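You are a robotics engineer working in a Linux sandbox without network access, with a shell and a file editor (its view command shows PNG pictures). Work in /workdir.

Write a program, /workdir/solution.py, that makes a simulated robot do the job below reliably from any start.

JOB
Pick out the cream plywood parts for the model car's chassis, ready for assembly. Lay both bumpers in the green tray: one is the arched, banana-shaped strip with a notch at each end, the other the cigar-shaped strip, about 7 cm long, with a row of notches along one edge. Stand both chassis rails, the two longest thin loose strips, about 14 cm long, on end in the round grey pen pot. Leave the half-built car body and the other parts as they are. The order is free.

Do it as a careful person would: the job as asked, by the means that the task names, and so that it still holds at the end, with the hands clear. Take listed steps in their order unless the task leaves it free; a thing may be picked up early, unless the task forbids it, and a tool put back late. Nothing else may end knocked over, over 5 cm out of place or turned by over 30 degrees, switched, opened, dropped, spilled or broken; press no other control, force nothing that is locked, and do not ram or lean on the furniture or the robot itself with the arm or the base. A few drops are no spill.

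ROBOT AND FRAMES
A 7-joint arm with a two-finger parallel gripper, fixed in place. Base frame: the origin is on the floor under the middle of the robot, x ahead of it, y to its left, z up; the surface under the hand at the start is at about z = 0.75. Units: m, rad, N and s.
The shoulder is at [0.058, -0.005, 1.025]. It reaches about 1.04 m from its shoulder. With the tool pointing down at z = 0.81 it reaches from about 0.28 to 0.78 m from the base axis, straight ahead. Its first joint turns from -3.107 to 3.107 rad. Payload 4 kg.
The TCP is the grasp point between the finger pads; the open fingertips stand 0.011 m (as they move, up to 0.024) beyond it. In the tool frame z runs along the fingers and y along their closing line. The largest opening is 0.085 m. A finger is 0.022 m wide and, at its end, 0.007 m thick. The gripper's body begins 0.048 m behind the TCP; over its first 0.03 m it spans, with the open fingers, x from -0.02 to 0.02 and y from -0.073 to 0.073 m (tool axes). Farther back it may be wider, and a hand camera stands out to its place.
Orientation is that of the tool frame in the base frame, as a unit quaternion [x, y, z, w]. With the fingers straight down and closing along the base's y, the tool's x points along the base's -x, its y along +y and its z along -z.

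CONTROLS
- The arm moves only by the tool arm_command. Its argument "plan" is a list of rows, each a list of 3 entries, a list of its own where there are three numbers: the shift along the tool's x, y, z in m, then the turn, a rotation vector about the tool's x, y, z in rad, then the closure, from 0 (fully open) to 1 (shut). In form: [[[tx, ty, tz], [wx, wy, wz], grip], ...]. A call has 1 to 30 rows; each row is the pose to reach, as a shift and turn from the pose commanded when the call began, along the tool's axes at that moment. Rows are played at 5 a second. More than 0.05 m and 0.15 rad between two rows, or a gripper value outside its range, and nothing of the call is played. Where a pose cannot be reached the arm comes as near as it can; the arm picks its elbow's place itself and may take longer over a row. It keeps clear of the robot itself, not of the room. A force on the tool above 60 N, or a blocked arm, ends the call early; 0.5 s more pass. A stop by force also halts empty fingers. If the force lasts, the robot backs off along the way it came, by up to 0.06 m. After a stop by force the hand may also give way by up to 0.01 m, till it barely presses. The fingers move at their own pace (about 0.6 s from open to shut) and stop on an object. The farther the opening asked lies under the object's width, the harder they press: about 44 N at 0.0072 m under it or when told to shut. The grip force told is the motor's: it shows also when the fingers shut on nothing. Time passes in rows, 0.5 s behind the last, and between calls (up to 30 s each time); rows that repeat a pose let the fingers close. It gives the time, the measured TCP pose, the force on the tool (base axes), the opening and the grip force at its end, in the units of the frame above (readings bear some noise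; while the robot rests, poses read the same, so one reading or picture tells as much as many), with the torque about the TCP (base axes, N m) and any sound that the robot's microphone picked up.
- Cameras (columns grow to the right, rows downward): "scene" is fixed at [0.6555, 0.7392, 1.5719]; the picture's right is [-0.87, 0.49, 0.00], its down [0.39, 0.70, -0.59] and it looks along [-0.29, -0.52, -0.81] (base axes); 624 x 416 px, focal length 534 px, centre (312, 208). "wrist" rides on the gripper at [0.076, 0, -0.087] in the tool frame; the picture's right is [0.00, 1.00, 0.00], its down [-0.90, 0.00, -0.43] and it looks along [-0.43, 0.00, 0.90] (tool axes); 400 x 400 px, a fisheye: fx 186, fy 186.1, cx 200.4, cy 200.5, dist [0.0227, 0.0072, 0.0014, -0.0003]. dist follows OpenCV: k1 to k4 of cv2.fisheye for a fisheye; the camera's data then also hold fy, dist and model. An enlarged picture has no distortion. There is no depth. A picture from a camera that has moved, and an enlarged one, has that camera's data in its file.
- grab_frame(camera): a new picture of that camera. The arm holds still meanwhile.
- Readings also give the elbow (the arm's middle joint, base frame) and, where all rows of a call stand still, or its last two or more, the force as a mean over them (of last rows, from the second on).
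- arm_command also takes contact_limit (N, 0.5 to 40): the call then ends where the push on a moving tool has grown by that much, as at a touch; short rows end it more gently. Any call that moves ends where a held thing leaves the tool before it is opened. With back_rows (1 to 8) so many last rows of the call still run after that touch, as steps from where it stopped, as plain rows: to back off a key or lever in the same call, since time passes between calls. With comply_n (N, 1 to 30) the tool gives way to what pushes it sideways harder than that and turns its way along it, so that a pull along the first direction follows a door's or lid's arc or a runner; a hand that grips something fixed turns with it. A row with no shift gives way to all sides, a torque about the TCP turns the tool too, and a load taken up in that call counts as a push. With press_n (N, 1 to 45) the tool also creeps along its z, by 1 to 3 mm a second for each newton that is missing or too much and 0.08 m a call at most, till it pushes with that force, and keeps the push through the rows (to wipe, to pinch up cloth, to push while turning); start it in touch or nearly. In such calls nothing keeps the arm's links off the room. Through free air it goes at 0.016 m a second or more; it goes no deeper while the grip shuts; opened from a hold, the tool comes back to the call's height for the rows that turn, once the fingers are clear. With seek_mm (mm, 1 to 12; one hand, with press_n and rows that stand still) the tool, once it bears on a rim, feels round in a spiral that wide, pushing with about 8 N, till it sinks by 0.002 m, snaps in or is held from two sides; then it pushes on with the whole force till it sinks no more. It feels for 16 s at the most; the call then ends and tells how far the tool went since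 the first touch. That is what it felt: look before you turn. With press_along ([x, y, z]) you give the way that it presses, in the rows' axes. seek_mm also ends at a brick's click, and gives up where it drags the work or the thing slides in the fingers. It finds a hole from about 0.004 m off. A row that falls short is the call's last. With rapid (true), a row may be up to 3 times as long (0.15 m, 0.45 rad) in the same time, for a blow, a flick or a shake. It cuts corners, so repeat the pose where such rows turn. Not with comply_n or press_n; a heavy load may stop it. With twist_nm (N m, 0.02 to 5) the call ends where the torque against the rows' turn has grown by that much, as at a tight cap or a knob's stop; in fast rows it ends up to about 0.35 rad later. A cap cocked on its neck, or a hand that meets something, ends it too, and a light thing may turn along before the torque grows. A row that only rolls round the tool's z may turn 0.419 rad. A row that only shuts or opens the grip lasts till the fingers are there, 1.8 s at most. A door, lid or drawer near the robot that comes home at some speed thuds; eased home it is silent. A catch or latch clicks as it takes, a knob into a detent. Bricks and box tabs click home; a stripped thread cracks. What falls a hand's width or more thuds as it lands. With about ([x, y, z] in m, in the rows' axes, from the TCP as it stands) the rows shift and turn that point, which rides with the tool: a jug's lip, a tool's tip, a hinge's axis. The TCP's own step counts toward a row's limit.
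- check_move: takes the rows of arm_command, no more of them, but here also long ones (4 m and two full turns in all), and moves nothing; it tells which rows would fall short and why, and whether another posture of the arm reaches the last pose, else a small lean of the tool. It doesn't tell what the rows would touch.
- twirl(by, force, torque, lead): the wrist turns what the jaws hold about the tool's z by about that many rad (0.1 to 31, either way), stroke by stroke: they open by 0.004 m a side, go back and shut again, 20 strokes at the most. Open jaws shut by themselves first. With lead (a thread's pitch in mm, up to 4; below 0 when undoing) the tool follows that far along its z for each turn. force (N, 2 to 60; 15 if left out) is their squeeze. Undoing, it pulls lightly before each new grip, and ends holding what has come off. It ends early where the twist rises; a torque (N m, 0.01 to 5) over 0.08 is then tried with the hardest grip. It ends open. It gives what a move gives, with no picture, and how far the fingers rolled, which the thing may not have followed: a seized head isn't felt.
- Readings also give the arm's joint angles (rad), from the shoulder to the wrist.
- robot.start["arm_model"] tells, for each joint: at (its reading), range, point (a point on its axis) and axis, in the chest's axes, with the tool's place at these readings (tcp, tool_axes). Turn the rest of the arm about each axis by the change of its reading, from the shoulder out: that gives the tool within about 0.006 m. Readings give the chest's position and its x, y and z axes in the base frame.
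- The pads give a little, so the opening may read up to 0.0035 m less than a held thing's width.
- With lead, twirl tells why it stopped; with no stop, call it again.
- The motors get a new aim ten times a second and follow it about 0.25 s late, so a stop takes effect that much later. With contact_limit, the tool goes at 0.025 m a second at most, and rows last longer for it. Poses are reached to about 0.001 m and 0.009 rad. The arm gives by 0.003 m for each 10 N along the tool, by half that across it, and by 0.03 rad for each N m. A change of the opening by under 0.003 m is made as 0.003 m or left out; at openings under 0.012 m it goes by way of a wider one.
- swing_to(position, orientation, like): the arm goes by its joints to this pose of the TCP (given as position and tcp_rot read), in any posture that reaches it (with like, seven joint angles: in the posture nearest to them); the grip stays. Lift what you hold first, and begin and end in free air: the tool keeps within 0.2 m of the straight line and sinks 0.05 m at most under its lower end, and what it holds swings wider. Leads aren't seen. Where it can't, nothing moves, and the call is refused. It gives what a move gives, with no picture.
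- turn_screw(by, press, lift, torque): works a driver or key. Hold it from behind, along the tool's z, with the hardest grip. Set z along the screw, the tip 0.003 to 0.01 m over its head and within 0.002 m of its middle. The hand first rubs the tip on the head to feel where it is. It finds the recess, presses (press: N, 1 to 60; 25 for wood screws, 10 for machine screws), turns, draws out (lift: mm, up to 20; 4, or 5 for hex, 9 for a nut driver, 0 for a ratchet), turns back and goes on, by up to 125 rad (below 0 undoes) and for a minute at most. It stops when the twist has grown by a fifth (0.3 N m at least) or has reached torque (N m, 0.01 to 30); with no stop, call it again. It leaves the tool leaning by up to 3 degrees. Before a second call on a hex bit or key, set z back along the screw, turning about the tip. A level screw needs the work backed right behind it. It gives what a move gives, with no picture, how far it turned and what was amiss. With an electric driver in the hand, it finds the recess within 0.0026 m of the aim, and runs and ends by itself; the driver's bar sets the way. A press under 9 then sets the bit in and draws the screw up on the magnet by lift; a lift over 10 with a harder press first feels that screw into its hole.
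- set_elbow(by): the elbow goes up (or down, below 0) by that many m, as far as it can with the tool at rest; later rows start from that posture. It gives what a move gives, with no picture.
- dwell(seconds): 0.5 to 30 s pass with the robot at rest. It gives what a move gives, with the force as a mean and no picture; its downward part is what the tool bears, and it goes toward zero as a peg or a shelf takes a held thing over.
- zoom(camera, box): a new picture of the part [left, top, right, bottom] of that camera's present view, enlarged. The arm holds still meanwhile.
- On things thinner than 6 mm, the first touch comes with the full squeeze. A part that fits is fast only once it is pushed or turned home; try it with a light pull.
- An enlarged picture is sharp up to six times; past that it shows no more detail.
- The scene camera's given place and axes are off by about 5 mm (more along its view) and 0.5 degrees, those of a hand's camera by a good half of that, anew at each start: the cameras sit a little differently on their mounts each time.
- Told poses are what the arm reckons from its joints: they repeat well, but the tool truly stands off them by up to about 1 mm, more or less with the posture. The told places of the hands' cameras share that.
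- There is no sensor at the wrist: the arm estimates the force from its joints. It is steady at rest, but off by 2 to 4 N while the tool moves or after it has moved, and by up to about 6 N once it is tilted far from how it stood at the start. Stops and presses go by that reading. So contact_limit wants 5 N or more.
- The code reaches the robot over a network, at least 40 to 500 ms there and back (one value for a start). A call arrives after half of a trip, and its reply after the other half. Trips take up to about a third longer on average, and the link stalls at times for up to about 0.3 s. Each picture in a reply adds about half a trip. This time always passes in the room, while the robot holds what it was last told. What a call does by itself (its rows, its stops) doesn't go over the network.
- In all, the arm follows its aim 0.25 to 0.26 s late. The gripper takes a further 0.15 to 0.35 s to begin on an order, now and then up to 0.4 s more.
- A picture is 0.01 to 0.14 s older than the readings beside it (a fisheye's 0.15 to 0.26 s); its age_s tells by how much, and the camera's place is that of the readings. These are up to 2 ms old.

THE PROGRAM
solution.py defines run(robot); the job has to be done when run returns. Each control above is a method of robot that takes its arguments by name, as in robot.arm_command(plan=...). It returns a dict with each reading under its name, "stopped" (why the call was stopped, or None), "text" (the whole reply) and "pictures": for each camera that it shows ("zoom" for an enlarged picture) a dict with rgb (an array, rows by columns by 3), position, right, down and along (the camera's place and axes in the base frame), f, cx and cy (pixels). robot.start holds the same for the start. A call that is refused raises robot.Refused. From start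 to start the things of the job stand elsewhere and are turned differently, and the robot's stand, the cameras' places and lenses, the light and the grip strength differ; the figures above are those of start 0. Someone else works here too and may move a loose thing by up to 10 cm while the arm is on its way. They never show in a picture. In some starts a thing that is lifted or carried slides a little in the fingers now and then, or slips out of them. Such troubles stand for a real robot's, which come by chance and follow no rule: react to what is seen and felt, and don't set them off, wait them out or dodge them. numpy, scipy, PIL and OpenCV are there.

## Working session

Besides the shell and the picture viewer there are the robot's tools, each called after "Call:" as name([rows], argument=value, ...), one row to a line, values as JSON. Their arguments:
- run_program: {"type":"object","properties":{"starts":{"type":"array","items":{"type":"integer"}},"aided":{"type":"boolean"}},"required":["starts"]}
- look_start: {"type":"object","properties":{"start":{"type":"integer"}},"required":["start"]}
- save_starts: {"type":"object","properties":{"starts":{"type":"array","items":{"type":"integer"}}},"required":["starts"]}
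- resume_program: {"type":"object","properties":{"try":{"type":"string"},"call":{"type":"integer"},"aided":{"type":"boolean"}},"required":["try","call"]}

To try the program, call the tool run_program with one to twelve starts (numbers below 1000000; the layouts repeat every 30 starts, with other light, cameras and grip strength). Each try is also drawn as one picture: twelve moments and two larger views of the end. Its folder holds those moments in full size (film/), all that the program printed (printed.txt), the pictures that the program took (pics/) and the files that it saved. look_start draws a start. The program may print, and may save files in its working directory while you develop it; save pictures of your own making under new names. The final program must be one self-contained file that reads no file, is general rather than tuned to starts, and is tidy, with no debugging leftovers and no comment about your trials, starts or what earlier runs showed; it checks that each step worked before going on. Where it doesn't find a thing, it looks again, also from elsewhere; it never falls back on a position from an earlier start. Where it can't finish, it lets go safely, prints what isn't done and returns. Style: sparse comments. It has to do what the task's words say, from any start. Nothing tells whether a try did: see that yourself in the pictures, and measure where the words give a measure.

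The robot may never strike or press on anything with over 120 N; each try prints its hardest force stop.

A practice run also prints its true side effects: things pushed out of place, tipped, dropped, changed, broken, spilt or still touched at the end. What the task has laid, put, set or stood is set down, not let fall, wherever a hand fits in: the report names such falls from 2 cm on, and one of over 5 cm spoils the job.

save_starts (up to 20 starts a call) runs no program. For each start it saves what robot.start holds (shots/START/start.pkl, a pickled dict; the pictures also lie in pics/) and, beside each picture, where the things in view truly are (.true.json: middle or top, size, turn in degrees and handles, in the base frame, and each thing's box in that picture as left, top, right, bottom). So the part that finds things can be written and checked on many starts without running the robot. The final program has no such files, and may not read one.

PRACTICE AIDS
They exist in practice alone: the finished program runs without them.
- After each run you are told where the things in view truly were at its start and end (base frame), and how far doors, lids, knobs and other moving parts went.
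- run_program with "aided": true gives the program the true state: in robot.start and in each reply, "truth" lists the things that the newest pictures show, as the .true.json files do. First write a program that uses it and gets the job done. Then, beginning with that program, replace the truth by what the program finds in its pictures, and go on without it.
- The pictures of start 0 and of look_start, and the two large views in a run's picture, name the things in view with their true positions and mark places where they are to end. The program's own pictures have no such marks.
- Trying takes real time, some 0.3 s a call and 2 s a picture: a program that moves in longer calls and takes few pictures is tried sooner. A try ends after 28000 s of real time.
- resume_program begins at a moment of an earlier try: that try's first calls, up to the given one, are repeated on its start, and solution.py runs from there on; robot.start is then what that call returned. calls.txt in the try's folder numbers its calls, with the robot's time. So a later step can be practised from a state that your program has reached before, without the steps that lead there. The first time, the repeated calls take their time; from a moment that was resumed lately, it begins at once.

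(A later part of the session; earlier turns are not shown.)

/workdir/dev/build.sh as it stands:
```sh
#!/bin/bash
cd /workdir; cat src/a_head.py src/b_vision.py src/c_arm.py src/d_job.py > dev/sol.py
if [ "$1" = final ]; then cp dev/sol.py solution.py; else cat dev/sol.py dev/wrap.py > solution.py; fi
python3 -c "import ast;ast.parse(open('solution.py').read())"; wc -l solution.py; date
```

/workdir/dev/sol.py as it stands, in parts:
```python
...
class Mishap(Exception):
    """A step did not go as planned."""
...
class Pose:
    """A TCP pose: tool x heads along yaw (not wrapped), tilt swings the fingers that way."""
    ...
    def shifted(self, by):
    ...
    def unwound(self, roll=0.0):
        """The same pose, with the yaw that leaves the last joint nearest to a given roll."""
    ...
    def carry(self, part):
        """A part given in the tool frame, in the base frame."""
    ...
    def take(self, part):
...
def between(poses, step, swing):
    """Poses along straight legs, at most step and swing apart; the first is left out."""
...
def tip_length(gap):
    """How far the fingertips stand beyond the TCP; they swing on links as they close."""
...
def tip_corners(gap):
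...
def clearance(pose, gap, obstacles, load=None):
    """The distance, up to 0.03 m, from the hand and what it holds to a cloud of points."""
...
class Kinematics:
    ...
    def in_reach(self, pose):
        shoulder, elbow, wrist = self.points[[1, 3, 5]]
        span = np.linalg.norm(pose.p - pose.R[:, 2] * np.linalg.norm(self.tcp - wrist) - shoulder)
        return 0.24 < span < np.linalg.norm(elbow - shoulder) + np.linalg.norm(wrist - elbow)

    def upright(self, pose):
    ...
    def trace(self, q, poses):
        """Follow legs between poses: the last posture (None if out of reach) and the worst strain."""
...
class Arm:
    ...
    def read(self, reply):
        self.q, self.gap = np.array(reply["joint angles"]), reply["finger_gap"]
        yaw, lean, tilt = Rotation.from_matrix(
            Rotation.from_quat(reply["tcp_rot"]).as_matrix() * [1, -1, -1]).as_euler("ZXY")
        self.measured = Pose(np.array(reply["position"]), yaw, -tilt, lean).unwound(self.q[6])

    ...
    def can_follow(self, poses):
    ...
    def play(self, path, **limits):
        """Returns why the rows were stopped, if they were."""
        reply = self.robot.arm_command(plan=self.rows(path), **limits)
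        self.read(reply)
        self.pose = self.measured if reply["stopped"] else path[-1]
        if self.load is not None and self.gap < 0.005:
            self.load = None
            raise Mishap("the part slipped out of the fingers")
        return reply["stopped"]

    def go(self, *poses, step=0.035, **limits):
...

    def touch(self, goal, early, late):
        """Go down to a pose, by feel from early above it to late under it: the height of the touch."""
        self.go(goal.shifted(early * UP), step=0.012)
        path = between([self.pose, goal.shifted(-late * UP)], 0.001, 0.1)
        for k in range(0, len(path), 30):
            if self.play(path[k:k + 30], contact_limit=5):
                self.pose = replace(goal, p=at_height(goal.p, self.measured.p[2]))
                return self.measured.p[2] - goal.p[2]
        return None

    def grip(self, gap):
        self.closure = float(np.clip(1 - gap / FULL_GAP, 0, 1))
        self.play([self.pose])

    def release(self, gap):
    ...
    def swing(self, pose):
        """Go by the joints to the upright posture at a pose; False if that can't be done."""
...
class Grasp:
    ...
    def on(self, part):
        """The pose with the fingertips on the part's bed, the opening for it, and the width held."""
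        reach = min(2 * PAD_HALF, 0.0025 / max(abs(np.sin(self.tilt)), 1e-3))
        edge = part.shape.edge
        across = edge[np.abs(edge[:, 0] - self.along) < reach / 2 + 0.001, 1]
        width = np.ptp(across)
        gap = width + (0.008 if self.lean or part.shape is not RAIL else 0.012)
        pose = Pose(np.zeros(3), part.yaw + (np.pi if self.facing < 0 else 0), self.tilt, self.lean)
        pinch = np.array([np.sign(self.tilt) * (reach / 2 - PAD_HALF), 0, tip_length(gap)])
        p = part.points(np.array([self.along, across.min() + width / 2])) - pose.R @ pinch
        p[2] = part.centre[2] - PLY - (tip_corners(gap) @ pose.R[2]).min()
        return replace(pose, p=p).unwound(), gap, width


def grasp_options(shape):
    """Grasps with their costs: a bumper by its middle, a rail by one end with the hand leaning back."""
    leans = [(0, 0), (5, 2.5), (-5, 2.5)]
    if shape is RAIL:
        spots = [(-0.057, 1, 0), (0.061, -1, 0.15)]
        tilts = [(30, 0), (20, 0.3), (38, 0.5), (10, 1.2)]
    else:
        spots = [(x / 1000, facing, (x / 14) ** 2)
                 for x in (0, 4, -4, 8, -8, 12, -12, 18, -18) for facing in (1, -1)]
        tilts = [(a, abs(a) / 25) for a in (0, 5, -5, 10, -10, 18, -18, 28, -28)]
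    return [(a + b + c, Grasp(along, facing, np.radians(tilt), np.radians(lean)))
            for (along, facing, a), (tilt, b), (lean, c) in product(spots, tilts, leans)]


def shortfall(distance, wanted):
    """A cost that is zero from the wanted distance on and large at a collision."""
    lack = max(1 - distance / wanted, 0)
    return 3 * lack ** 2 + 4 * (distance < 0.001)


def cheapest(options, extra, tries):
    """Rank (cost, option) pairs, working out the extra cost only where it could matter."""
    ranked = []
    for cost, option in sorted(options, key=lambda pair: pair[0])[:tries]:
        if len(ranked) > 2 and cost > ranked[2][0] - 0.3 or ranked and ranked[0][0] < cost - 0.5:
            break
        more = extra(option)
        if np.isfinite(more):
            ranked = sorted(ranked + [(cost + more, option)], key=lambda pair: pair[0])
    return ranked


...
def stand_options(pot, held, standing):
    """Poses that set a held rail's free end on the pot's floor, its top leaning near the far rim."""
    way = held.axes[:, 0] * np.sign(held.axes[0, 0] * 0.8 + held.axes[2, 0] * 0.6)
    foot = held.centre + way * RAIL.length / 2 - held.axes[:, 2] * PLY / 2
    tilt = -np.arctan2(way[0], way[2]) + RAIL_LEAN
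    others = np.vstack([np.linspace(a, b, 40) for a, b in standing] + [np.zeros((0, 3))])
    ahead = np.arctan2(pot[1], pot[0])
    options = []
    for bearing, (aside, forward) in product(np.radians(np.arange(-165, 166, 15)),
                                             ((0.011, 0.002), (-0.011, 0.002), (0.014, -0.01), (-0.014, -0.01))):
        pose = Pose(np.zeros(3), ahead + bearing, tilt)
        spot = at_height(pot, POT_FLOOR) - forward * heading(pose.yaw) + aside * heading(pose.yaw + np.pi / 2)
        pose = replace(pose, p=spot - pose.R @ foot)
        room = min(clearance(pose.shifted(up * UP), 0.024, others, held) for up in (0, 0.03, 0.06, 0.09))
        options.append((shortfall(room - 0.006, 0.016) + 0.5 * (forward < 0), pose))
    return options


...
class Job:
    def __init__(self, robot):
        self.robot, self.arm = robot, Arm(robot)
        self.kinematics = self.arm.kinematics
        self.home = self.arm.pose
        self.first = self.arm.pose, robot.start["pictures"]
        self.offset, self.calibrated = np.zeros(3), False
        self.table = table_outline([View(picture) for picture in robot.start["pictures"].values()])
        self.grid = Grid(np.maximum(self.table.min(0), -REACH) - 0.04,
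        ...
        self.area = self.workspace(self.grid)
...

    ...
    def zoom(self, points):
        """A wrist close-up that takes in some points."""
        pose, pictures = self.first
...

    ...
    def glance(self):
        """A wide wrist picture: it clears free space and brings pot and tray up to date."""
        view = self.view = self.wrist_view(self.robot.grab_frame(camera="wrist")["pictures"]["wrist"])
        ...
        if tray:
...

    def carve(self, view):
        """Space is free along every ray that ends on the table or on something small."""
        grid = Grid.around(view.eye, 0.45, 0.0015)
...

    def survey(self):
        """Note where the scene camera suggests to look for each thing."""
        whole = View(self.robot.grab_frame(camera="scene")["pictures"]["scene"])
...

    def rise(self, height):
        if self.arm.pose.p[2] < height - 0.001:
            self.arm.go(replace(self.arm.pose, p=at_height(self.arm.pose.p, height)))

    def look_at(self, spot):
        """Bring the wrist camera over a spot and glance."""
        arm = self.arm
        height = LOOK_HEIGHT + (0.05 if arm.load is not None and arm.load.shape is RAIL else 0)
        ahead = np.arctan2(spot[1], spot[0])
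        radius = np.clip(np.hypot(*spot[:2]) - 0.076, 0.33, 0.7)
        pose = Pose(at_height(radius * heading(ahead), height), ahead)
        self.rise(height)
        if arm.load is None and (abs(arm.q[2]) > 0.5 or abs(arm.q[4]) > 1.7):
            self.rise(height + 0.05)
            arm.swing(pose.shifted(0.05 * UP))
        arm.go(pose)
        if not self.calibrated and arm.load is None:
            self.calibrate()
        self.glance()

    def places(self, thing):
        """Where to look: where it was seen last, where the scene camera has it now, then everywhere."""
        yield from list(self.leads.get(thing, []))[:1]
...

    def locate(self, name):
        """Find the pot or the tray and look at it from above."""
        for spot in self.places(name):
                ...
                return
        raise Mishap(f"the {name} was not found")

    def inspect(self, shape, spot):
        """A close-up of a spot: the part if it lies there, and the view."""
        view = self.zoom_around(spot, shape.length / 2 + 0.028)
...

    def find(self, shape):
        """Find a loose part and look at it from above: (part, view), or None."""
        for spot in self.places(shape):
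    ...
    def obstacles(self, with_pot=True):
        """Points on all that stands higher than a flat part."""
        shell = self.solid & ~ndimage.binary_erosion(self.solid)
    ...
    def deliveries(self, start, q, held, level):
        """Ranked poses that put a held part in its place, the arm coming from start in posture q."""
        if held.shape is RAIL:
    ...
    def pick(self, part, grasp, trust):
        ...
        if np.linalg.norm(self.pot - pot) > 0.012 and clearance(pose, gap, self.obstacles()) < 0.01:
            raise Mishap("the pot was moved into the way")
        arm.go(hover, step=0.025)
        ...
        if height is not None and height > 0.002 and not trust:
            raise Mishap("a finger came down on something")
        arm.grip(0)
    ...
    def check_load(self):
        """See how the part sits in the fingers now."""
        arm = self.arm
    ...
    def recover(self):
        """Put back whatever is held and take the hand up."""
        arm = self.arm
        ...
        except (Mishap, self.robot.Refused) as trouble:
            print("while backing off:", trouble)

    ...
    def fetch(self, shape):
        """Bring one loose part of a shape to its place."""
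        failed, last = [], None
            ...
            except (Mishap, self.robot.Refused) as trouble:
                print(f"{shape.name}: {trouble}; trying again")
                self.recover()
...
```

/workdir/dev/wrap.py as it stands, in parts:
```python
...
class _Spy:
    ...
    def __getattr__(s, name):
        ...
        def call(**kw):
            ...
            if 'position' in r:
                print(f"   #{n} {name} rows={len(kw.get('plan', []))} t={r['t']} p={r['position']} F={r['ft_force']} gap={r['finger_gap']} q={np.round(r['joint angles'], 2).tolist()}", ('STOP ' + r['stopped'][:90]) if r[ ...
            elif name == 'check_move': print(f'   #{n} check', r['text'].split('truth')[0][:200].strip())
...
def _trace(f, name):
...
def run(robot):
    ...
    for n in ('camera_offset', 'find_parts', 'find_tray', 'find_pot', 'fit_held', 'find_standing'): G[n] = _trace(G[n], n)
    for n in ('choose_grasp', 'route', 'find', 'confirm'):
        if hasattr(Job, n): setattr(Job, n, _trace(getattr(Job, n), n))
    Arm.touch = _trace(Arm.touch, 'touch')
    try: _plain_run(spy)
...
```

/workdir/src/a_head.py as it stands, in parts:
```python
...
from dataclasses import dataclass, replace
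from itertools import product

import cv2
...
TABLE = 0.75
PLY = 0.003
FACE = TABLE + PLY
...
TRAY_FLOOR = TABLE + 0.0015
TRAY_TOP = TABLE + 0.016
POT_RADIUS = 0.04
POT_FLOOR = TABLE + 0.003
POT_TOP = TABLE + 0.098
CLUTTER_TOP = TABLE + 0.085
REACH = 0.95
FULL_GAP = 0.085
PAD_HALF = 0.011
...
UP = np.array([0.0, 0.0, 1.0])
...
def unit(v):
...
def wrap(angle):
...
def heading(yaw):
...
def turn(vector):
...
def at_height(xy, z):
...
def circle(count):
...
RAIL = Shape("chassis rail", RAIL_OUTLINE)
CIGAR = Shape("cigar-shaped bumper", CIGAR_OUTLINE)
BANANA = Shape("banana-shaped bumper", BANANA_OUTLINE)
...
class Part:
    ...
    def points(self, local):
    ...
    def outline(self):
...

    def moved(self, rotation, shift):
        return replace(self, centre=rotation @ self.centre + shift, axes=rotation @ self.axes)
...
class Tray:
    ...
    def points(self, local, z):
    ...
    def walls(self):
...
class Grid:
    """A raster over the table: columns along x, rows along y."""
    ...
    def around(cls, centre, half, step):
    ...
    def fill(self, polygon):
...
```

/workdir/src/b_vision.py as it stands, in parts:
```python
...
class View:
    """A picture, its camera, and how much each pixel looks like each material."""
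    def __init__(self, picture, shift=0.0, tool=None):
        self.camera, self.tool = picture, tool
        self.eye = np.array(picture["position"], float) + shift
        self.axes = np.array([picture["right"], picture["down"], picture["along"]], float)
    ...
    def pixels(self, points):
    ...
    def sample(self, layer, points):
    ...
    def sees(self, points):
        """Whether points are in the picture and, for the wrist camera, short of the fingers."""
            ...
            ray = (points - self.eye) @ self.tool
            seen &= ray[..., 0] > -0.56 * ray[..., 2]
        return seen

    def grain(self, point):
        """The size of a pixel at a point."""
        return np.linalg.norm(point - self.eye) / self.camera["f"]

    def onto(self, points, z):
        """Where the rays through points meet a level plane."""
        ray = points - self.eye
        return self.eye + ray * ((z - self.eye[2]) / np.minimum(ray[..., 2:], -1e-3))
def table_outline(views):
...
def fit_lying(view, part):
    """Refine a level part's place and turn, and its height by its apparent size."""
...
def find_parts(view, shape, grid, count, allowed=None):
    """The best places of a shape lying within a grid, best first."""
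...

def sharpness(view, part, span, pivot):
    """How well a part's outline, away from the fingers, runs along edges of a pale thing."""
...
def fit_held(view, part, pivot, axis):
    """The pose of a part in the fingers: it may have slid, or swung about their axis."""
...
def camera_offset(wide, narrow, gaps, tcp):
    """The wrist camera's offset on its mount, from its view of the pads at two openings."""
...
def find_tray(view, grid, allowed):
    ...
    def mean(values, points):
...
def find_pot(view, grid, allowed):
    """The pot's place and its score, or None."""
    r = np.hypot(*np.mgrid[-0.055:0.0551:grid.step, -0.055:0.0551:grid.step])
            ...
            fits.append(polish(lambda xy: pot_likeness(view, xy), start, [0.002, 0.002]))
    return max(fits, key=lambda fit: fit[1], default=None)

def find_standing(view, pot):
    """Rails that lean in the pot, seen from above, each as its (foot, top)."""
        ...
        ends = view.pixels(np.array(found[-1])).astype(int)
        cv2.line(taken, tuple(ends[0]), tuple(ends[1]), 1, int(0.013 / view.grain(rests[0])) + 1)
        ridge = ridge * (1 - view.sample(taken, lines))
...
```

```bash
cd /workdir; python3 - <<'E'
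import re
def sub(path, old, new):
    s=open(path).read(); assert s.count(old)==1,(path,old,s.count(old)); open(path,'w').write(s.replace(old,new))
A,B,C='src/a_head.py','src/b_vision.py','src/c_arm.py'
sub(A,'''    def moved(self, rotation, shift):''','''    def ends(self):
        return self.points(np.array([[-0.5, 0], [0.5, 0]]) * self.shape.length)

    def foot(self):
        return min(self.ends(), key=lambda end: end[2])

    def surroundings(self, share):
        return self.outline() + share * (self.outline() - self.centre)

    def moved(self, rotation, shift):''')
sub(A,"from itertools import product\n","from functools import lru_cache\nfrom itertools import product\n")
sub(B,"        self.camera, self.tool = picture, tool\n","        self.camera, self.tool, self.hidden = picture, tool, None\n")
sub(B,'''            seen &= ray[..., 0] > -0.56 * ray[..., 2]
        return seen
''','''            seen &= ray[..., 0] > -0.56 * ray[..., 2]
        if self.hidden is not None:
            seen &= self.sample(self.hidden, points) == 0
        return seen

    def hide(self, part):
        """Count what lies behind a held part as unseen."""
        hull = cv2.convexHull(self.pixels(part.outline()).astype(np.int32))
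        self.hidden = cv2.dilate(cv2.fillPoly(np.zeros(self.blue.shape, np.uint8), [hull], 1), np.ones((5, 5)))
''')
sub(B,"int(0.013 / view.grain(rests[0])) + 1)","int(0.02 / view.grain(rests[0])) + 1)")
sub(C,'''        return 0.24 < span < np.linalg.norm(elbow - shoulder) + np.linalg.norm(wrist - elbow)
''','''        return 0.24 < span < np.linalg.norm(elbow - shoulder) + np.linalg.norm(wrist - elbow) - 0.003

    def drawn_in(self, pose):
        """The pose, moved towards the base as far as it takes to reach it."""
        poses = (pose.shifted(-by * unit(at_height(pose.p, 0))) for by in np.arange(0, 0.3, 0.01))
        return next(filter(self.in_reach, poses), pose)
''')
sub(C,'''        self.q, self.gap = np.array(reply["joint angles"]), reply["finger_gap"]
''','''        self.q = np.array(reply["joint angles"])
        self.gap, self.squeeze = reply["finger_gap"], reply["grasp_force"]
''')
sub(C,'''        if self.load is not None and self.gap < 0.005:
''','''        if self.load is not None and (self.gap < 0.005 or "left the tool" in (reply["stopped"] or "")):
''')
s=open(C).read()
old=s[s.index("    def touch(self"):s.index("    def grip(self")]
sub(C,old,'''    def rise(self, height):
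        """Go straight up as far as the arm reaches, then up and inwards."""
        if self.pose.p[2] < height - 0.001:
            top = replace(self.pose, p=at_height(self.pose.p, height))
            straight = list(filter(self.kinematics.in_reach, between([self.pose, top], 0.01, 1)))
            self.go(*straight[-1:], self.kinematics.drawn_in(top))

    def touch(self, goal, early, late):
        """Feel straight down to a pose, slowly from early above it to late under it.

        Returns how far above the pose the touch came, or None.
        """
        for height, step, limit in ((early, 0.005, 10), (-late, 0.001, 5)):
            path = between([self.pose, goal.shifted(height * UP)], step, 0.1)
            for k in range(0, len(path), 30):
                if self.play(path[k:k + 30], contact_limit=limit):
                    self.pose = replace(goal, p=at_height(goal.p, self.measured.p[2]))
                    return self.measured.p[2] - goal.p[2]
        return None

''')
E
cat > src/d_job.py <<'E'
# ---------------------------------------------------------------- grasps and placements

LOOK_HEIGHT = TABLE + 0.205
APPROACH = 0.11
HOVER = 0.03
POT_HOVER = 0.15
RAIL_LEAN = np.radians(14)
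RELEASE_GAP = 0.025
SURE = 0.78


@lru_cache(None)
def waist(shape, along, reach):
    """How flat pads of some length close on a shape: the middle, the width and their heading."""
    fits = []
    for skew in [0.0] if shape is RAIL else np.radians(np.arange(-24, 25, 2)):
        axes = turn(skew * UP)[:2, :2]
        local = (shape.edge - [along, 0]) @ axes
        across = local[np.abs(local[:, 0]) < reach / 2 + 0.001, 1]
        fits.append(([along, 0] + axes[:, 1] * (across.min() + across.max()) / 2, np.ptp(across), skew))
    return min(fits, key=lambda fit: fit[1] + 0.002 * abs(fit[2]))


@dataclass
class Grasp:
    """A pinch across a lying part, with the corners of tilted pads."""
    along: float
    facing: int
    tilt: float

    def on(self, part):
        """The pose with the fingertips on the part's bed, the opening for it, and the width held."""
        reach = 0.0025 / abs(np.sin(self.tilt))
        middle, width, skew = waist(part.shape, self.along, reach)
        gap = width + (0.012 if part.shape is RAIL else 0.008)
        way = self.facing * part.axes @ heading(skew)
        pose = Pose(np.zeros(3), np.arctan2(way[1], way[0]), self.tilt)
        pinch = np.array([np.sign(self.tilt) * (reach / 2 - PAD_HALF), 0, tip_length(gap)])
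        p = part.points(middle) - pose.R @ pinch
        p[2] = part.centre[2] - PLY - (tip_corners(gap) @ pose.R[2]).min()
        return replace(pose, p=p).unwound(), gap, width


def grasp_options(shape):
    """Grasps with their costs: a bumper by its middle, a rail by one end with the hand leaning back."""
    if shape is RAIL:
        spots = [(-0.057, 1, 0), (0.061, -1, 0.15)]
        tilts = [(30, 0), (20, 0.3), (38, 0.5), (12, 1.2)]
    else:
        spots = [(x / 1000, facing, (x / 12) ** 2)
                 for x in (0, 4, -4, 8, -8, 12, -12, 18, -18) for facing in (1, -1)]
        tilts = [(sign * a, cost) for a, cost in ((14, 0), (21, 0.3), (29, 0.7)) for sign in (1, -1)]
    return [(a + b, Grasp(along, facing, np.radians(tilt)))
            for (along, facing, a), (tilt, b) in product(spots, tilts)]


def shortfall(distance, wanted):
    """A cost that is zero from the wanted distance on and large at a collision."""
    lack = max(1 - distance / wanted, 0)
    return 3 * lack ** 2 + 4 * (distance < 0.001)


def cheapest(options, extra, tries):
    """Rank (cost, option) pairs, working out the extra cost only where it could matter."""
    ranked = []
    for cost, option in sorted(options, key=lambda pair: pair[0])[:tries]:
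        if len(ranked) > 2 and cost > ranked[2][0] - 0.3 or ranked and ranked[0][0] < cost - 0.5:
            break
        more = extra(option)
        if np.isfinite(more):
            ranked = sorted(ranked + [(cost + more, option)], key=lambda pair: pair[0])
    return ranked


def resting(held, spot, yaw, tip=0.0):
    """The pose that has a held part lying on a spot, level but for a tip."""
    level = np.clip(np.arctan(held.axes[2, 0] / held.axes[0, 0]), -0.8, 0.8)
    pose = Pose(np.zeros(3), yaw, level + tip)
    part = pose.carry(held)
    lowest = min(part.outline()[:, 2].min() - PLY, (tip_corners(0.016) @ pose.R[2]).min())
    return replace(pose, p=spot - at_height(part.centre, lowest)).unwound()


def lay_options(tray, held, laid):
    """Poses that lay a held bumper in the tray, with their costs."""
    slots = [(side * 0.026, 0, yaw) for side in (1, -1) for yaw in (55, 70, 110, 125)]
    slots += [(0, side * 0.017, 0) for side in (1, -1)]
    if len(laid):
        slots += product((-0.034, -0.017, 0.017, 0.034), (-0.018, 0, 0.018), range(0, 180, 30))
    obstacles = np.vstack([tray.walls(), laid])
    options = []
    for (x, y, yaw), flip, (tip, cost) in product(slots, (0, 180), ((0, 0), (0.2, 3), (-0.2, 3))):
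        pose = resting(held, tray.points([x, y], TRAY_FLOOR), tray.yaw + np.radians(yaw + flip), tip)
        room = min(tray.room(pose.carry(held).outline()).min(), clearance(pose, RELEASE_GAP, obstacles, held))
        options.append((cost + shortfall(room, 0.011), pose))
    return options


def stand_options(pot, held, standing):
    """Poses that set a held rail's free end on the pot's floor, its top leaning near the far rim."""
    way = held.axes[:, 0] * np.sign(held.axes[:, 0] @ [0.8, 0, 0.6])
    foot = held.centre + way * RAIL.length / 2 - held.axes[:, 2] * PLY / 2
    tilt = RAIL_LEAN - np.arctan2(way[0], way[2])
    others = np.vstack([np.linspace(a, b, 40) for a, b in standing] + [np.zeros((0, 3))])
    spots = ((0.011, 0.002), (-0.011, 0.002), (0.014, -0.01), (-0.014, -0.01))
    options = []
    for bearing, (aside, back) in product(np.radians(np.arange(-165, 166, 15)), spots):
        pose = Pose(np.zeros(3), np.arctan2(pot[1], pot[0]) + bearing, tilt)
        spot = at_height(pot, POT_FLOOR) - back * heading(pose.yaw) + aside * heading(pose.yaw + np.pi / 2)
        pose = replace(pose, p=spot - pose.R @ foot)
        room = min(clearance(pose.shifted(up * UP), RELEASE_GAP, others, held) for up in (0, 0.03, 0.06, 0.09))
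        options.append((shortfall(room - 0.006, 0.016) + 0.5 * (back < 0), pose))
    return options


def descent(goal, held):
    """The way down to a placing pose; it begins where the camera sees the place past the part."""
    if held.shape is not RAIL:
        return [goal.shifted(HOVER * UP), goal]
    hover, lookout = goal.shifted(POT_HOVER * UP), replace(goal, tilt=max(goal.tilt, -0.5))
    return [lookout.shifted(hover.carry(held).foot() - lookout.carry(held).foot()), hover, goal]


# ---------------------------------------------------------------- looking

class Bench:
    """What is known of the table and the things on it, and the looks that keep it up to date."""

    def __init__(self, robot, arm):
        self.robot, self.arm = robot, arm
        pictures = robot.start["pictures"]
        self.home, self.home_view = arm.pose, View(pictures["wrist"])
        self.offset, self.calibrated = np.zeros(3), False
        self.table = table_outline([View(picture) for picture in pictures.values()])
        self.grid = Grid(np.maximum(self.table.min(0), -REACH) - 0.04,
                         np.minimum(self.table.max(0), REACH) + 0.04, 0.003)
        self.levels = np.linspace(TRAY_TOP + 0.004, CLUTTER_TOP, 9)
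        self.solid = np.array([self.grid.fill(self.table)] * len(self.levels))
        self.pot = self.tray = None
        self.leads = {thing: [] for thing in ("pot", "tray", RAIL, CIGAR, BANANA)}
        self.fresh, self.laid, self.standing = set(), {}, []

    def workspace(self, grid):
        top = ndimage.binary_dilation(grid.fill(self.table), iterations=int(0.02 / grid.step))
        return top & (np.linalg.norm(grid.xy, axis=-1) < REACH)

    def frame(self, name):
        centre, yaw = (self.pot, 0.0) if name == "pot" else (self.tray.centre, self.tray.yaw)
        return Pose(at_height(centre, 0), yaw)

    def wrist_view(self, picture):
        tool = self.arm.measured.R
        return View(picture, tool @ self.offset, tool)

    def zoom(self, points):
        """A wrist close-up that takes in some points."""
        now, view = self.arm.measured, self.home_view
        uv = view.pixels(((points - now.p) @ now.R - self.offset) @ self.home.R.T + self.home.p)
        size = np.array(view.blue.shape[::-1])
        half = np.clip(np.ptp(uv, axis=0).max() / 2 + 4, 20, 0.35 * size[0])
        middle = np.clip((uv.min(0) + uv.max(0)) / 2, half + 12, size - half - 12)
        box = [int(v) for v in np.r_[middle - half, middle + half]]
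        return self.wrist_view(self.robot.zoom(camera="wrist", box=box)["pictures"]["zoom"])

    def calibrate(self):
        arm = self.arm
        pads = np.vstack([tip_corners(FULL_GAP), tip_corners(0.02) + [0.008, 0, 0]])
        views, gaps = [], []
        for gap in (FULL_GAP, 0.026):
            arm.grip(gap)
            views.append(self.zoom(arm.measured.p + pads @ arm.measured.R.T))
            gaps.append(arm.gap)
        offset, score = camera_offset(*views, gaps, arm.measured.p)
        if score > 0.5:
            self.offset, self.calibrated = offset, True

    def glance(self):
        """A wide wrist picture: it clears free space and brings pot and tray up to date."""
        view = self.wrist_view(self.robot.grab_frame(camera="wrist")["pictures"]["wrist"])
        if self.arm.load is not None:
            view.hide(self.arm.measured.carry(self.arm.load))
        self.carve(view)
        grid = Grid.around(view.eye, 0.3, 0.003)
        allowed = self.workspace(grid)
        self.fresh = set()
        pot, score = find_pot(view, grid, allowed)
        shift = at_height(pot - self.pot, 0) if self.pot is not None else UP
        if score > (0.5 if np.linalg.norm(shift) < 0.012 else 1.15):
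            self.standing = [(foot + shift, top + shift) for foot, top in self.standing]
            self.pot, self.leads["pot"] = pot, [pot]
            self.fresh.add("pot")
        tray = find_tray(view, grid, allowed)
        if tray:
            if self.tray is not None:
                tray.yaw = self.tray.yaw + wrap(2 * (tray.yaw - self.tray.yaw)) / 2
            self.tray, self.leads["tray"] = tray, [tray.centre]
            self.fresh.add("tray")
        return view

    def carve(self, view):
        """Space is free along every ray that ends on the table or on something small."""
        grid = Grid.around(view.eye, 0.45, 0.0015)
        ground = at_height(grid.xy, FACE)
        seen = view.sees(ground) & (np.linalg.norm(ground - view.eye, axis=-1) < 0.5)
        low = view.top(np.maximum(view.bare, view.green), grid, FACE) > 0.5
        inland = ndimage.binary_erosion(grid.fill(self.table), iterations=20, border_value=1)
        labels, _ = ndimage.label(ndimage.binary_opening(~((low | ~inland) & seen)))
        free = (np.bincount(labels.ravel()) * grid.step ** 2 < 0.002)[labels] | (labels == 0)
        free = (ndimage.binary_erosion(free) & seen).astype(np.uint8)
        for layer, z in zip(self.solid, self.levels):
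            cells = (view.onto(at_height(self.grid.xy, z), FACE)[..., :2] - grid.low) / grid.step
            layer &= cv2.remap(free, cells.astype(np.float32), None, cv2.INTER_NEAREST) == 0

    def survey(self):
        """Note where the scene camera suggests to look for each thing."""
        whole = View(self.robot.grab_frame(camera="scene")["pictures"]["scene"])
        area = self.workspace(self.grid)
        (pot, score), tray = find_pot(whole, self.grid, area), find_tray(whole, self.grid, area)
        self.leads["pot"] = [pot] if score > 0.7 else []
        self.leads["tray"] = [tray.centre] if tray else []
        ground, size = at_height(self.grid.xy[area], FACE), np.array(whole.blue.shape[::-1])
        ground = ground[whole.sees(ground)]
        found = []
        if len(ground):
            uv = whole.pixels(ground)
            span = size * np.clip(0.0013 / whole.grain(ground.mean(0)), 0.4, 0.6)
            low, high = np.minimum(uv.min(0), size - span), np.maximum(uv.max(0) - span, 0)
            counts = np.ceil(np.maximum(high - low, 0) / (0.7 * span)).astype(int) + 1
            for corner in product(*map(np.linspace, low, high, counts)):
                inside = np.all((uv > corner) & (uv < corner + span), 1)
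                if inside.mean() > 0.04:
                    box = [int(v) for v in np.r_[corner, corner + span]]
                    view = View(self.robot.zoom(camera="scene", box=box)["pictures"]["zoom"])
                    grid = Grid(ground[inside].min(0) - 0.03, ground[inside].max(0) + 0.03, 0.002)
                    for shape in (RAIL, CIGAR, BANANA):
                        found += find_parts(view, shape, grid, 3, self.workspace(grid))
        for shape in (RAIL, CIGAR, BANANA):
            spots = []
            for part in sorted(found, key=lambda p: -p.score):
                apart = all(np.linalg.norm(part.centre - spot) > 0.015 for spot in spots)
                if part.shape is shape and part.score > 0.7 and apart:
                    spots.append(part.centre)
            self.leads[shape] = spots[:3]

    def go_over(self, spot):
        """Bring the wrist camera over a spot, high above everything."""
        arm = self.arm
        ahead = np.arctan2(spot[1], spot[0])
        radius = np.clip(np.hypot(*spot[:2]) - 0.076, 0.33, 0.7)
        height = LOOK_HEIGHT
        if arm.load is not None:
            height += max(np.linalg.norm(arm.load.ends(), axis=1).max() - 0.05, 0)
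        pose = arm.kinematics.drawn_in(Pose(at_height(radius * heading(ahead), height), ahead))
        arm.rise(height)
        if arm.load is None and (abs(arm.q[2]) > 0.7 or abs(arm.q[4]) > 1.7):
            arm.rise(height + 0.05)
            arm.swing(arm.kinematics.drawn_in(pose.shifted(0.05 * UP)))
        arm.go(pose)

    def look_at(self, spot):
        self.go_over(spot)
        if not self.calibrated and self.arm.load is None:
            self.calibrate()
        return self.glance()

    def places(self, thing):
        """Where to look: where it was seen last, where the scene camera has it now, then everywhere."""
        yield from self.leads[thing][:1]
        self.go_over(self.home.p)
        self.arm.rise(self.home.p[2])
        self.survey()
        yield from list(self.leads[thing])
        ring = [r * heading(a) for r, step in ((0.42, 0.6), (0.68, 0.33)) for a in np.arange(-2, 2, step)]
        table = self.table.astype(np.float32)
        yield from sorted((p for p in ring if cv2.pointPolygonTest(table, tuple(p[:2]), False) > 0),
                          key=lambda p: np.arctan2(p[1], p[0]))

    def locate(self, name):
        """Find the pot or the tray and look at it from above."""
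        for spot in self.places(name):
            self.look_at(spot)
            if name in self.fresh:
                if np.linalg.norm(self.leads[name][0] - spot[:2]) > 0.04:
                    self.look_at(self.leads[name][0])
                return
        raise Mishap(f"the {name} was not found")

    def inspect(self, shape, spot):
        """A close-up of a spot: the part if it lies there, and the view."""
        view = self.zoom(at_height(spot, FACE) + (shape.length / 2 + 0.028) * circle(16))
        parts = find_parts(view, shape, Grid.around(spot, shape.length / 2 + 0.04, 0.001), 2)
        return (settled(view, parts[0]) if parts and parts[0].score > SURE else None), view

    def find(self, shape):
        """Find a loose part and look at it from above: (part, view), or None."""
        for spot in self.places(shape):
            grid = Grid.around(spot, 0.24, 0.002)
            seen = find_parts(self.look_at(spot), shape, grid, 5, self.workspace(grid))
            hints = [part.centre for part in seen[:2] if part.score > 0.7]
            if all(np.linalg.norm(hint[:2] - spot[:2]) > 0.02 for hint in hints):
                hints.append(spot)
            for hint in hints:
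                part, view = self.inspect(shape, hint)
                if part and np.linalg.norm(part.centre[:2] - spot[:2]) > 0.05:
                    self.look_at(part.centre)
                    part, view = self.inspect(shape, part.centre)
                    if not part:
                        break
                if part:
                    others = [p for p in self.leads[shape] if np.linalg.norm(p - part.centre) > 0.035]
                    self.leads[shape] = [part.centre] + others
                    return part, view
        return None

    def confirm(self, part):
        """The part as seen from just above it, or None if it isn't there."""
        view = self.zoom(part.surroundings(0.3))
        seen = fit_lying(view, part)
        return settled(view, seen) if seen.score > SURE - 0.05 else None

    def check_load(self):
        """See how the part sits in the fingers now."""
        arm = self.arm
        part, R = arm.measured.carry(arm.load), arm.measured.R
        pinch = arm.measured.p + R @ [0, 0, tip_length(arm.gap)]
        pinch = min(part.points(np.linspace([-0.5, 0], [0.5, 0], 60) * part.shape.length),
                    key=lambda p: np.linalg.norm(p - pinch))
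        seen = fit_held(self.zoom(part.surroundings(0.35)), part, pinch, R[:, 1])
        if seen.score > 0.65:
            arm.load = arm.measured.take(seen)

    def check_tray(self):
        """See which bumpers lie in the tray."""
        self.locate("tray")
        view = self.zoom(at_height(self.tray.centre, FACE) + 0.08 * circle(16))
        self.laid = {}
        for shape in (CIGAR, BANANA):
            for part in find_parts(view, shape, Grid.around(self.tray.centre, 0.09, 0.001), 2)[:1]:
                if part.score > SURE:
                    self.leads[shape] = [part.centre]
                    if self.in_tray(part):
                        self.laid[shape] = self.frame("tray").take(settled(view, part))

    def in_tray(self, part):
        return self.tray.room(part.outline()).min() > -0.002

    def count_standing(self, expected):
        """See how many rails stand in the pot, from up to three places."""
        self.locate("pot")
        best = []
        for aside in (None, 0.07, -0.07):
            if aside:
                self.look_at(at_height(self.pot, 0) + aside * np.cross(UP, unit(at_height(self.pot, 0))))
            view = self.zoom(at_height(self.pot, POT_TOP + 0.04) + 0.065 * circle(16))
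            best = max(best, find_standing(view, self.pot), key=len)
            if len(best) >= expected:
                self.standing = best
                break
        return len(best)

    def obstacles(self, with_pot=True):
        """Points on all that stands higher than a flat part."""
        shell = self.solid & ~ndimage.binary_erosion(self.solid)
        shell[:, ::2, ::2] = shell[:, 1::2, 1::2] = False
        level, row, col = np.nonzero(shell)
        cloud = np.column_stack([self.grid.xy[row, col], self.levels[level]])
        clouds = [cloud[np.linalg.norm(cloud[:, :2] - self.pot, axis=1) > POT_RADIUS + 0.008], self.tray.walls()]
        if with_pot:
            clouds += [at_height(self.pot, z) + POT_RADIUS * circle(48) for z in np.linspace(FACE, POT_TOP, 14)]
            clouds += [at_height(self.pot, POT_TOP) + r * circle(24) for r in (0.01, 0.02, 0.03)]
            clouds += [np.linspace(low, top, 30) for foot, top in self.standing
                       for low in (foot, at_height(top, FACE))]
        return np.vstack(clouds)

    def contents(self):
        """Points on what lies in the tray."""
        outlines = [self.frame("tray").carry(part).outline() for part in self.laid.values()]
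        return np.vstack(outlines + [np.zeros((0, 3))])


# ---------------------------------------------------------------- the job

class Job:
    def __init__(self, robot):
        self.troubles = (Mishap, robot.Refused)
        self.arm = Arm(robot)
        self.bench = Bench(robot, self.arm)
        self.stood, self.origin = 0, None

    def route(self, goal):
        """The lowest way to a pose that keeps the hand and its load clear, and wide of the pot."""
        arm, pot = self.arm, at_height(self.bench.pot, POT_TOP)
        obstacles = np.vstack([self.bench.obstacles()] + [pot + r * circle(48) for r in np.arange(0.06, 0.13, 0.02)])
        for lift in np.arange(0, 0.26, 0.025):
            z = min(arm.pose.p[2], goal.p[2]) + lift
            way = [arm.kinematics.drawn_in(replace(pose, p=at_height(pose.p, max(z, pose.p[2]))))
                   for pose in (arm.pose, goal)]
            if all(clearance(pose, arm.gap, obstacles, arm.load) > 0.011
                   and pose.carry(arm.load).foot()[2] > TABLE + 0.02 for pose in between(way, 0.012, 0.08)):
                break
        return way + [goal]

    def deliveries(self, start, q, held, obstacles):
        """Ranked poses that put a held part in its place, the arm coming from start in posture q."""
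        bench = self.bench
        if held.shape is RAIL:
            options = stand_options(bench.pot, held, bench.standing)
        else:
            options = lay_options(bench.tray, held, bench.contents())

        def extra(pose):
            strain = self.arm.kinematics.trace(q, [start] + descent(pose, held))[1]
            room = clearance(pose, RELEASE_GAP, obstacles)
            return strain + shortfall(room, 0.01) + 0.05 * abs(pose.yaw - start.yaw)

        return cheapest(options, extra, 150)

    def approach(self, pose):
        high = replace(pose, p=at_height(pose.p, self.arm.pose.p[2]))
        return [self.arm.kinematics.drawn_in(high), pose.shifted(APPROACH * UP)]

    def choose_grasp(self, part, view, failed):
        """The best grasp that is clear of the neighbours and lets the part be put in its place."""
        arm, flat, tall = self.arm, litter(view, part), self.bench.obstacles()
        tall = tall[np.linalg.norm(tall[:, :2] - part.centre[:2], axis=1) < 0.3]
        beyond = self.bench.obstacles(with_pot=part.shape is not RAIL)
        options = []
        for cost, grasp in grasp_options(part.shape):
            pose, gap, _ = grasp.on(part)
            if arm.kinematics.in_reach(pose):
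                cost += sum(1.0 * (grasp == other) + 0.5 * (grasp.tilt == other.tilt) for other in failed)
                cost += shortfall(clearance(pose, gap, flat), 0.004) + shortfall(clearance(pose, gap, tall), 0.012)
                options.append((cost, grasp))

        def extra(grasp):
            pose = grasp.on(part)[0]
            lifted = pose.shifted(HOVER * UP)
            q, strain = arm.kinematics.trace(arm.q, [arm.pose, *self.approach(pose), pose, lifted])
            ends = self.deliveries(lifted, q, pose.take(part), beyond) if q is not None else []
            return strain + ends[0][0] if ends else np.inf

        for _, grasp in cheapest(options, extra, 400):
            pose = grasp.on(part)[0]
            if arm.can_follow(self.approach(pose) + [pose]):
                return grasp
        raise Mishap("there is no way to take it")

    def pick(self, part, grasp, insist):
        """Take a part; with insist, also where it is hard to see or lies on something."""
        arm, bench = self.arm, self.bench
        pose, gap, _ = grasp.on(part)
        arm.grip(gap)
        arm.go(*self.approach(pose))
        pot = bench.pot
        bench.glance()
        if np.linalg.norm(bench.pot - pot) > 0.012 and clearance(pose, gap, bench.obstacles()) < 0.01:
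            raise Mishap("the pot was moved into the way")
        arm.go(pose.shifted(HOVER * UP), step=0.025)
        seen = bench.confirm(part)
        if seen is None and not insist:
            raise Mishap("it is not where it was")
        part = seen or part
        pose, gap, width = grasp.on(part)
        pose.yaw = arm.pose.yaw + wrap(pose.yaw - arm.pose.yaw)
        arm.go(pose.shifted(HOVER * UP))
        height = arm.touch(pose, 0.005, 0.005 + max(part.centre[2] - FACE, 0))
        if height is not None and height > (0.008 if insist else 0.002):
            raise Mishap("a finger came down on something")
        for opening in (width - 0.004, 0):
            arm.grip(opening)
            if arm.squeeze < 6 or abs(arm.gap - width) > 0.004:
                arm.release(max(arm.gap + 0.004, width + 0.004))
                raise Mishap("the fingers missed it")
        self.origin = at_height(part.centre, part.centre[2] - PLY), arm.pose.yaw
        arm.load = arm.pose.take(part)
        arm.go(arm.pose.shifted(HOVER * UP), step=0.008)
        bench.check_load()

    def deliver(self):
        """Carry the load over its place, look again, and put it there once nothing has shifted."""
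        arm, bench = self.arm, self.bench
        rail = arm.load.shape is RAIL
        name = "pot" if rail else "tray"
        for _ in range(6):
            for _, goal in self.deliveries(arm.pose, arm.q, arm.load, bench.obstacles(with_pot=not rail)):
                lookout, *rest = descent(goal, arm.load)
                way = self.route(lookout)
                if arm.can_follow(way + rest):
                    break
            else:
                raise Mishap(f"there is no way into the {name}")
            planned = bench.frame(name).take(goal.carry(arm.load))
            arm.go(*way, step=0.025)
            bench.check_load()
            bench.glance()
            if name not in bench.fresh:
                bench.locate(name)
                continue
            drift = bench.frame(name).carry(planned).ends() - goal.carry(arm.load).ends()
            if np.linalg.norm(drift, axis=1).max() < 0.009:
                lower = np.argmin(goal.carry(arm.load).ends()[:, 2])
                goal = goal.shifted(drift[lower] if rail else at_height(drift.mean(0), 0))
                if self.stand(goal) if rail else self.lay(goal):
                    return
        raise Mishap(f"it could not be put into the {name}")

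    def lay(self, goal):
        arm = self.arm
        arm.go(goal.shifted(HOVER * UP))
        height = arm.touch(goal, 0.006, 0.006)
        arrived = height is None or height < 0.005
        if arrived:
            arm.release(arm.gap + 0.008)
        arm.go(goal.shifted(HOVER * UP), step=0.012)
        return arrived

    def stand(self, goal):
        arm, bench = self.arm, self.bench
        arm.go(goal.shifted(POT_HOVER * UP))
        height = arm.touch(goal, 0.008, 0.012)
        bench.glance()
        foot, top = sorted(arm.pose.carry(arm.load).ends(), key=lambda end: end[2])
        inside = "pot" in bench.fresh and np.linalg.norm(foot[:2] - bench.pot) < POT_RADIUS - 0.003
        if inside and (height is None or height < 0.015):
            arm.release(RELEASE_GAP)
            bench.standing.append((foot, top))
            self.stood += 1
            arm.go(arm.pose.shifted(-0.05 * arm.pose.R[:, 2]), step=0.012)
            return True
        if inside:
            bench.standing.append((at_height(foot, POT_FLOOR), foot))
        arm.go(goal.shifted(POT_HOVER * UP), step=0.015)
        return False

    def recover(self):
        """Put back whatever is held and take the hand up."""
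        arm = self.arm
        for _ in range(3):
            try:
                if arm.load is not None:
                    arm.rise(arm.pose.p[2] + 0.02)
                    back = resting(arm.load, *self.origin)
                    arm.go(*self.route(back.shifted(HOVER * UP)), step=0.025)
                    arm.touch(back, 0.01, 0.01)
                    arm.release(arm.gap + 0.008)
                return arm.rise(LOOK_HEIGHT)
            except self.troubles as trouble:
                print("while backing off:", trouble)

    def fetch(self, shape):
        """Bring one loose part of a shape to its place."""
        bench, failed, last = self.bench, [], None
        for _ in range(6):
            self.origin = None
            try:
                found = bench.find(shape)
                if found is None:
                    return print(f"{shape.name}: not found")
                part, view = found
                if shape is not RAIL and bench.in_tray(part):
                    return
                if last is None or np.linalg.norm(part.centre - last) > 0.01:
                    failed = []
                last = part.centre
                failed.append(self.choose_grasp(part, view, failed))
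                self.pick(part, failed[-1], insist=len(failed) > 1)
                self.deliver()
                del bench.leads[shape][:1]
                return
            except self.troubles as trouble:
                print(f"{shape.name}: {trouble}")
                self.recover()
                if self.origin is not None:
                    bench.leads[shape][:1] = [at_height(self.arm.pose.p, FACE)]

    def check(self, shape):
        if shape is not RAIL:
            self.bench.check_tray()
        elif self.stood:
            self.stood = min(self.stood, self.bench.count_standing(self.stood))
        else:
            self.bench.locate("pot")

    def undone(self):
        return [shape for shape in (CIGAR, BANANA) if shape not in self.bench.laid] + [RAIL] * (2 - self.stood)

    def run(self):
        self.bench.survey()
        for _ in range(3):
            try:
                self.check(CIGAR)
                self.check(RAIL)
                for shape in self.undone():
                    self.fetch(shape)
                    self.check(shape)
                self.check(CIGAR)
            except self.troubles as trouble:
                print(trouble)
            self.recover()
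            if not self.undone():
                return print("Both bumpers lie in the tray and both rails stand in the pot.")
        print("Not in place:", ", ".join(shape.name for shape in self.undone()))


def run(robot):
    Job(robot).run()
E
python3 - <<'E'
def sub(path, old, new):
    s=open(path).read(); assert s.count(old)==1,(path,old,s.count(old)); open(path,'w').write(s.replace(old,new))
B='/workdir/src/b_vision.py'
sub(B,'''    """The pot's place and its score, or None."""''','''    """The likeliest place of the pot, and its score."""''')
sub(B,"    return max(fits, key=lambda fit: fit[1], default=None)","    return max(fits, key=lambda fit: fit[1], default=(np.zeros(2), 0.0))")
sub(B,'''def sharpness(view''','''def settled(view, part):
    """The part put on the table, unless it clearly lies higher."""
    if part.centre[2] > FACE + 0.007:
        return part
    return replace(part, centre=view.onto(part.centre, FACE))


def litter(view, part):
    """Points on the flat things round a part."""
    grid = Grid.around(part.centre, part.shape.length / 2 + 0.03, 0.001)
    z = part.centre[2]
    taken = (view.top(np.maximum(view.bare, view.green), grid, z) < 0.5) & view.sees(at_height(grid.xy, z))
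    own = ndimage.binary_dilation(grid.fill(part.outline()), iterations=3)
    taken = ndimage.binary_opening(taken & ~own & (view.top(view.cream, grid, z) > 0.4))
    taken[::2, ::2] = taken[1::2, 1::2] = False
    return at_height(grid.xy[taken], z - 0.001)


def sharpness(view''')
W='/workdir/dev/wrap.py'
sub(W,'''    for n in ('choose_grasp', 'route', 'find', 'confirm'):
        if hasattr(Job, n): setattr(Job, n, _trace(getattr(Job, n), n))
''','''    for n in ('choose_grasp', 'route', 'stand', 'lay'): setattr(Job, n, _trace(getattr(Job, n), n))
    for n in ('find', 'confirm', 'count_standing'): setattr(Bench, n, _trace(getattr(Bench, n), n))
''')
sub(W,"gap={r['finger_gap']} q=","gap={r['finger_gap']} g={r['grasp_force']} q=")
E
dev/build.sh; python3 -m pyflakes dev/sol.py 2>/dev/null | head
```

```text
1423 solution.py
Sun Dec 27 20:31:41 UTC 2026
```

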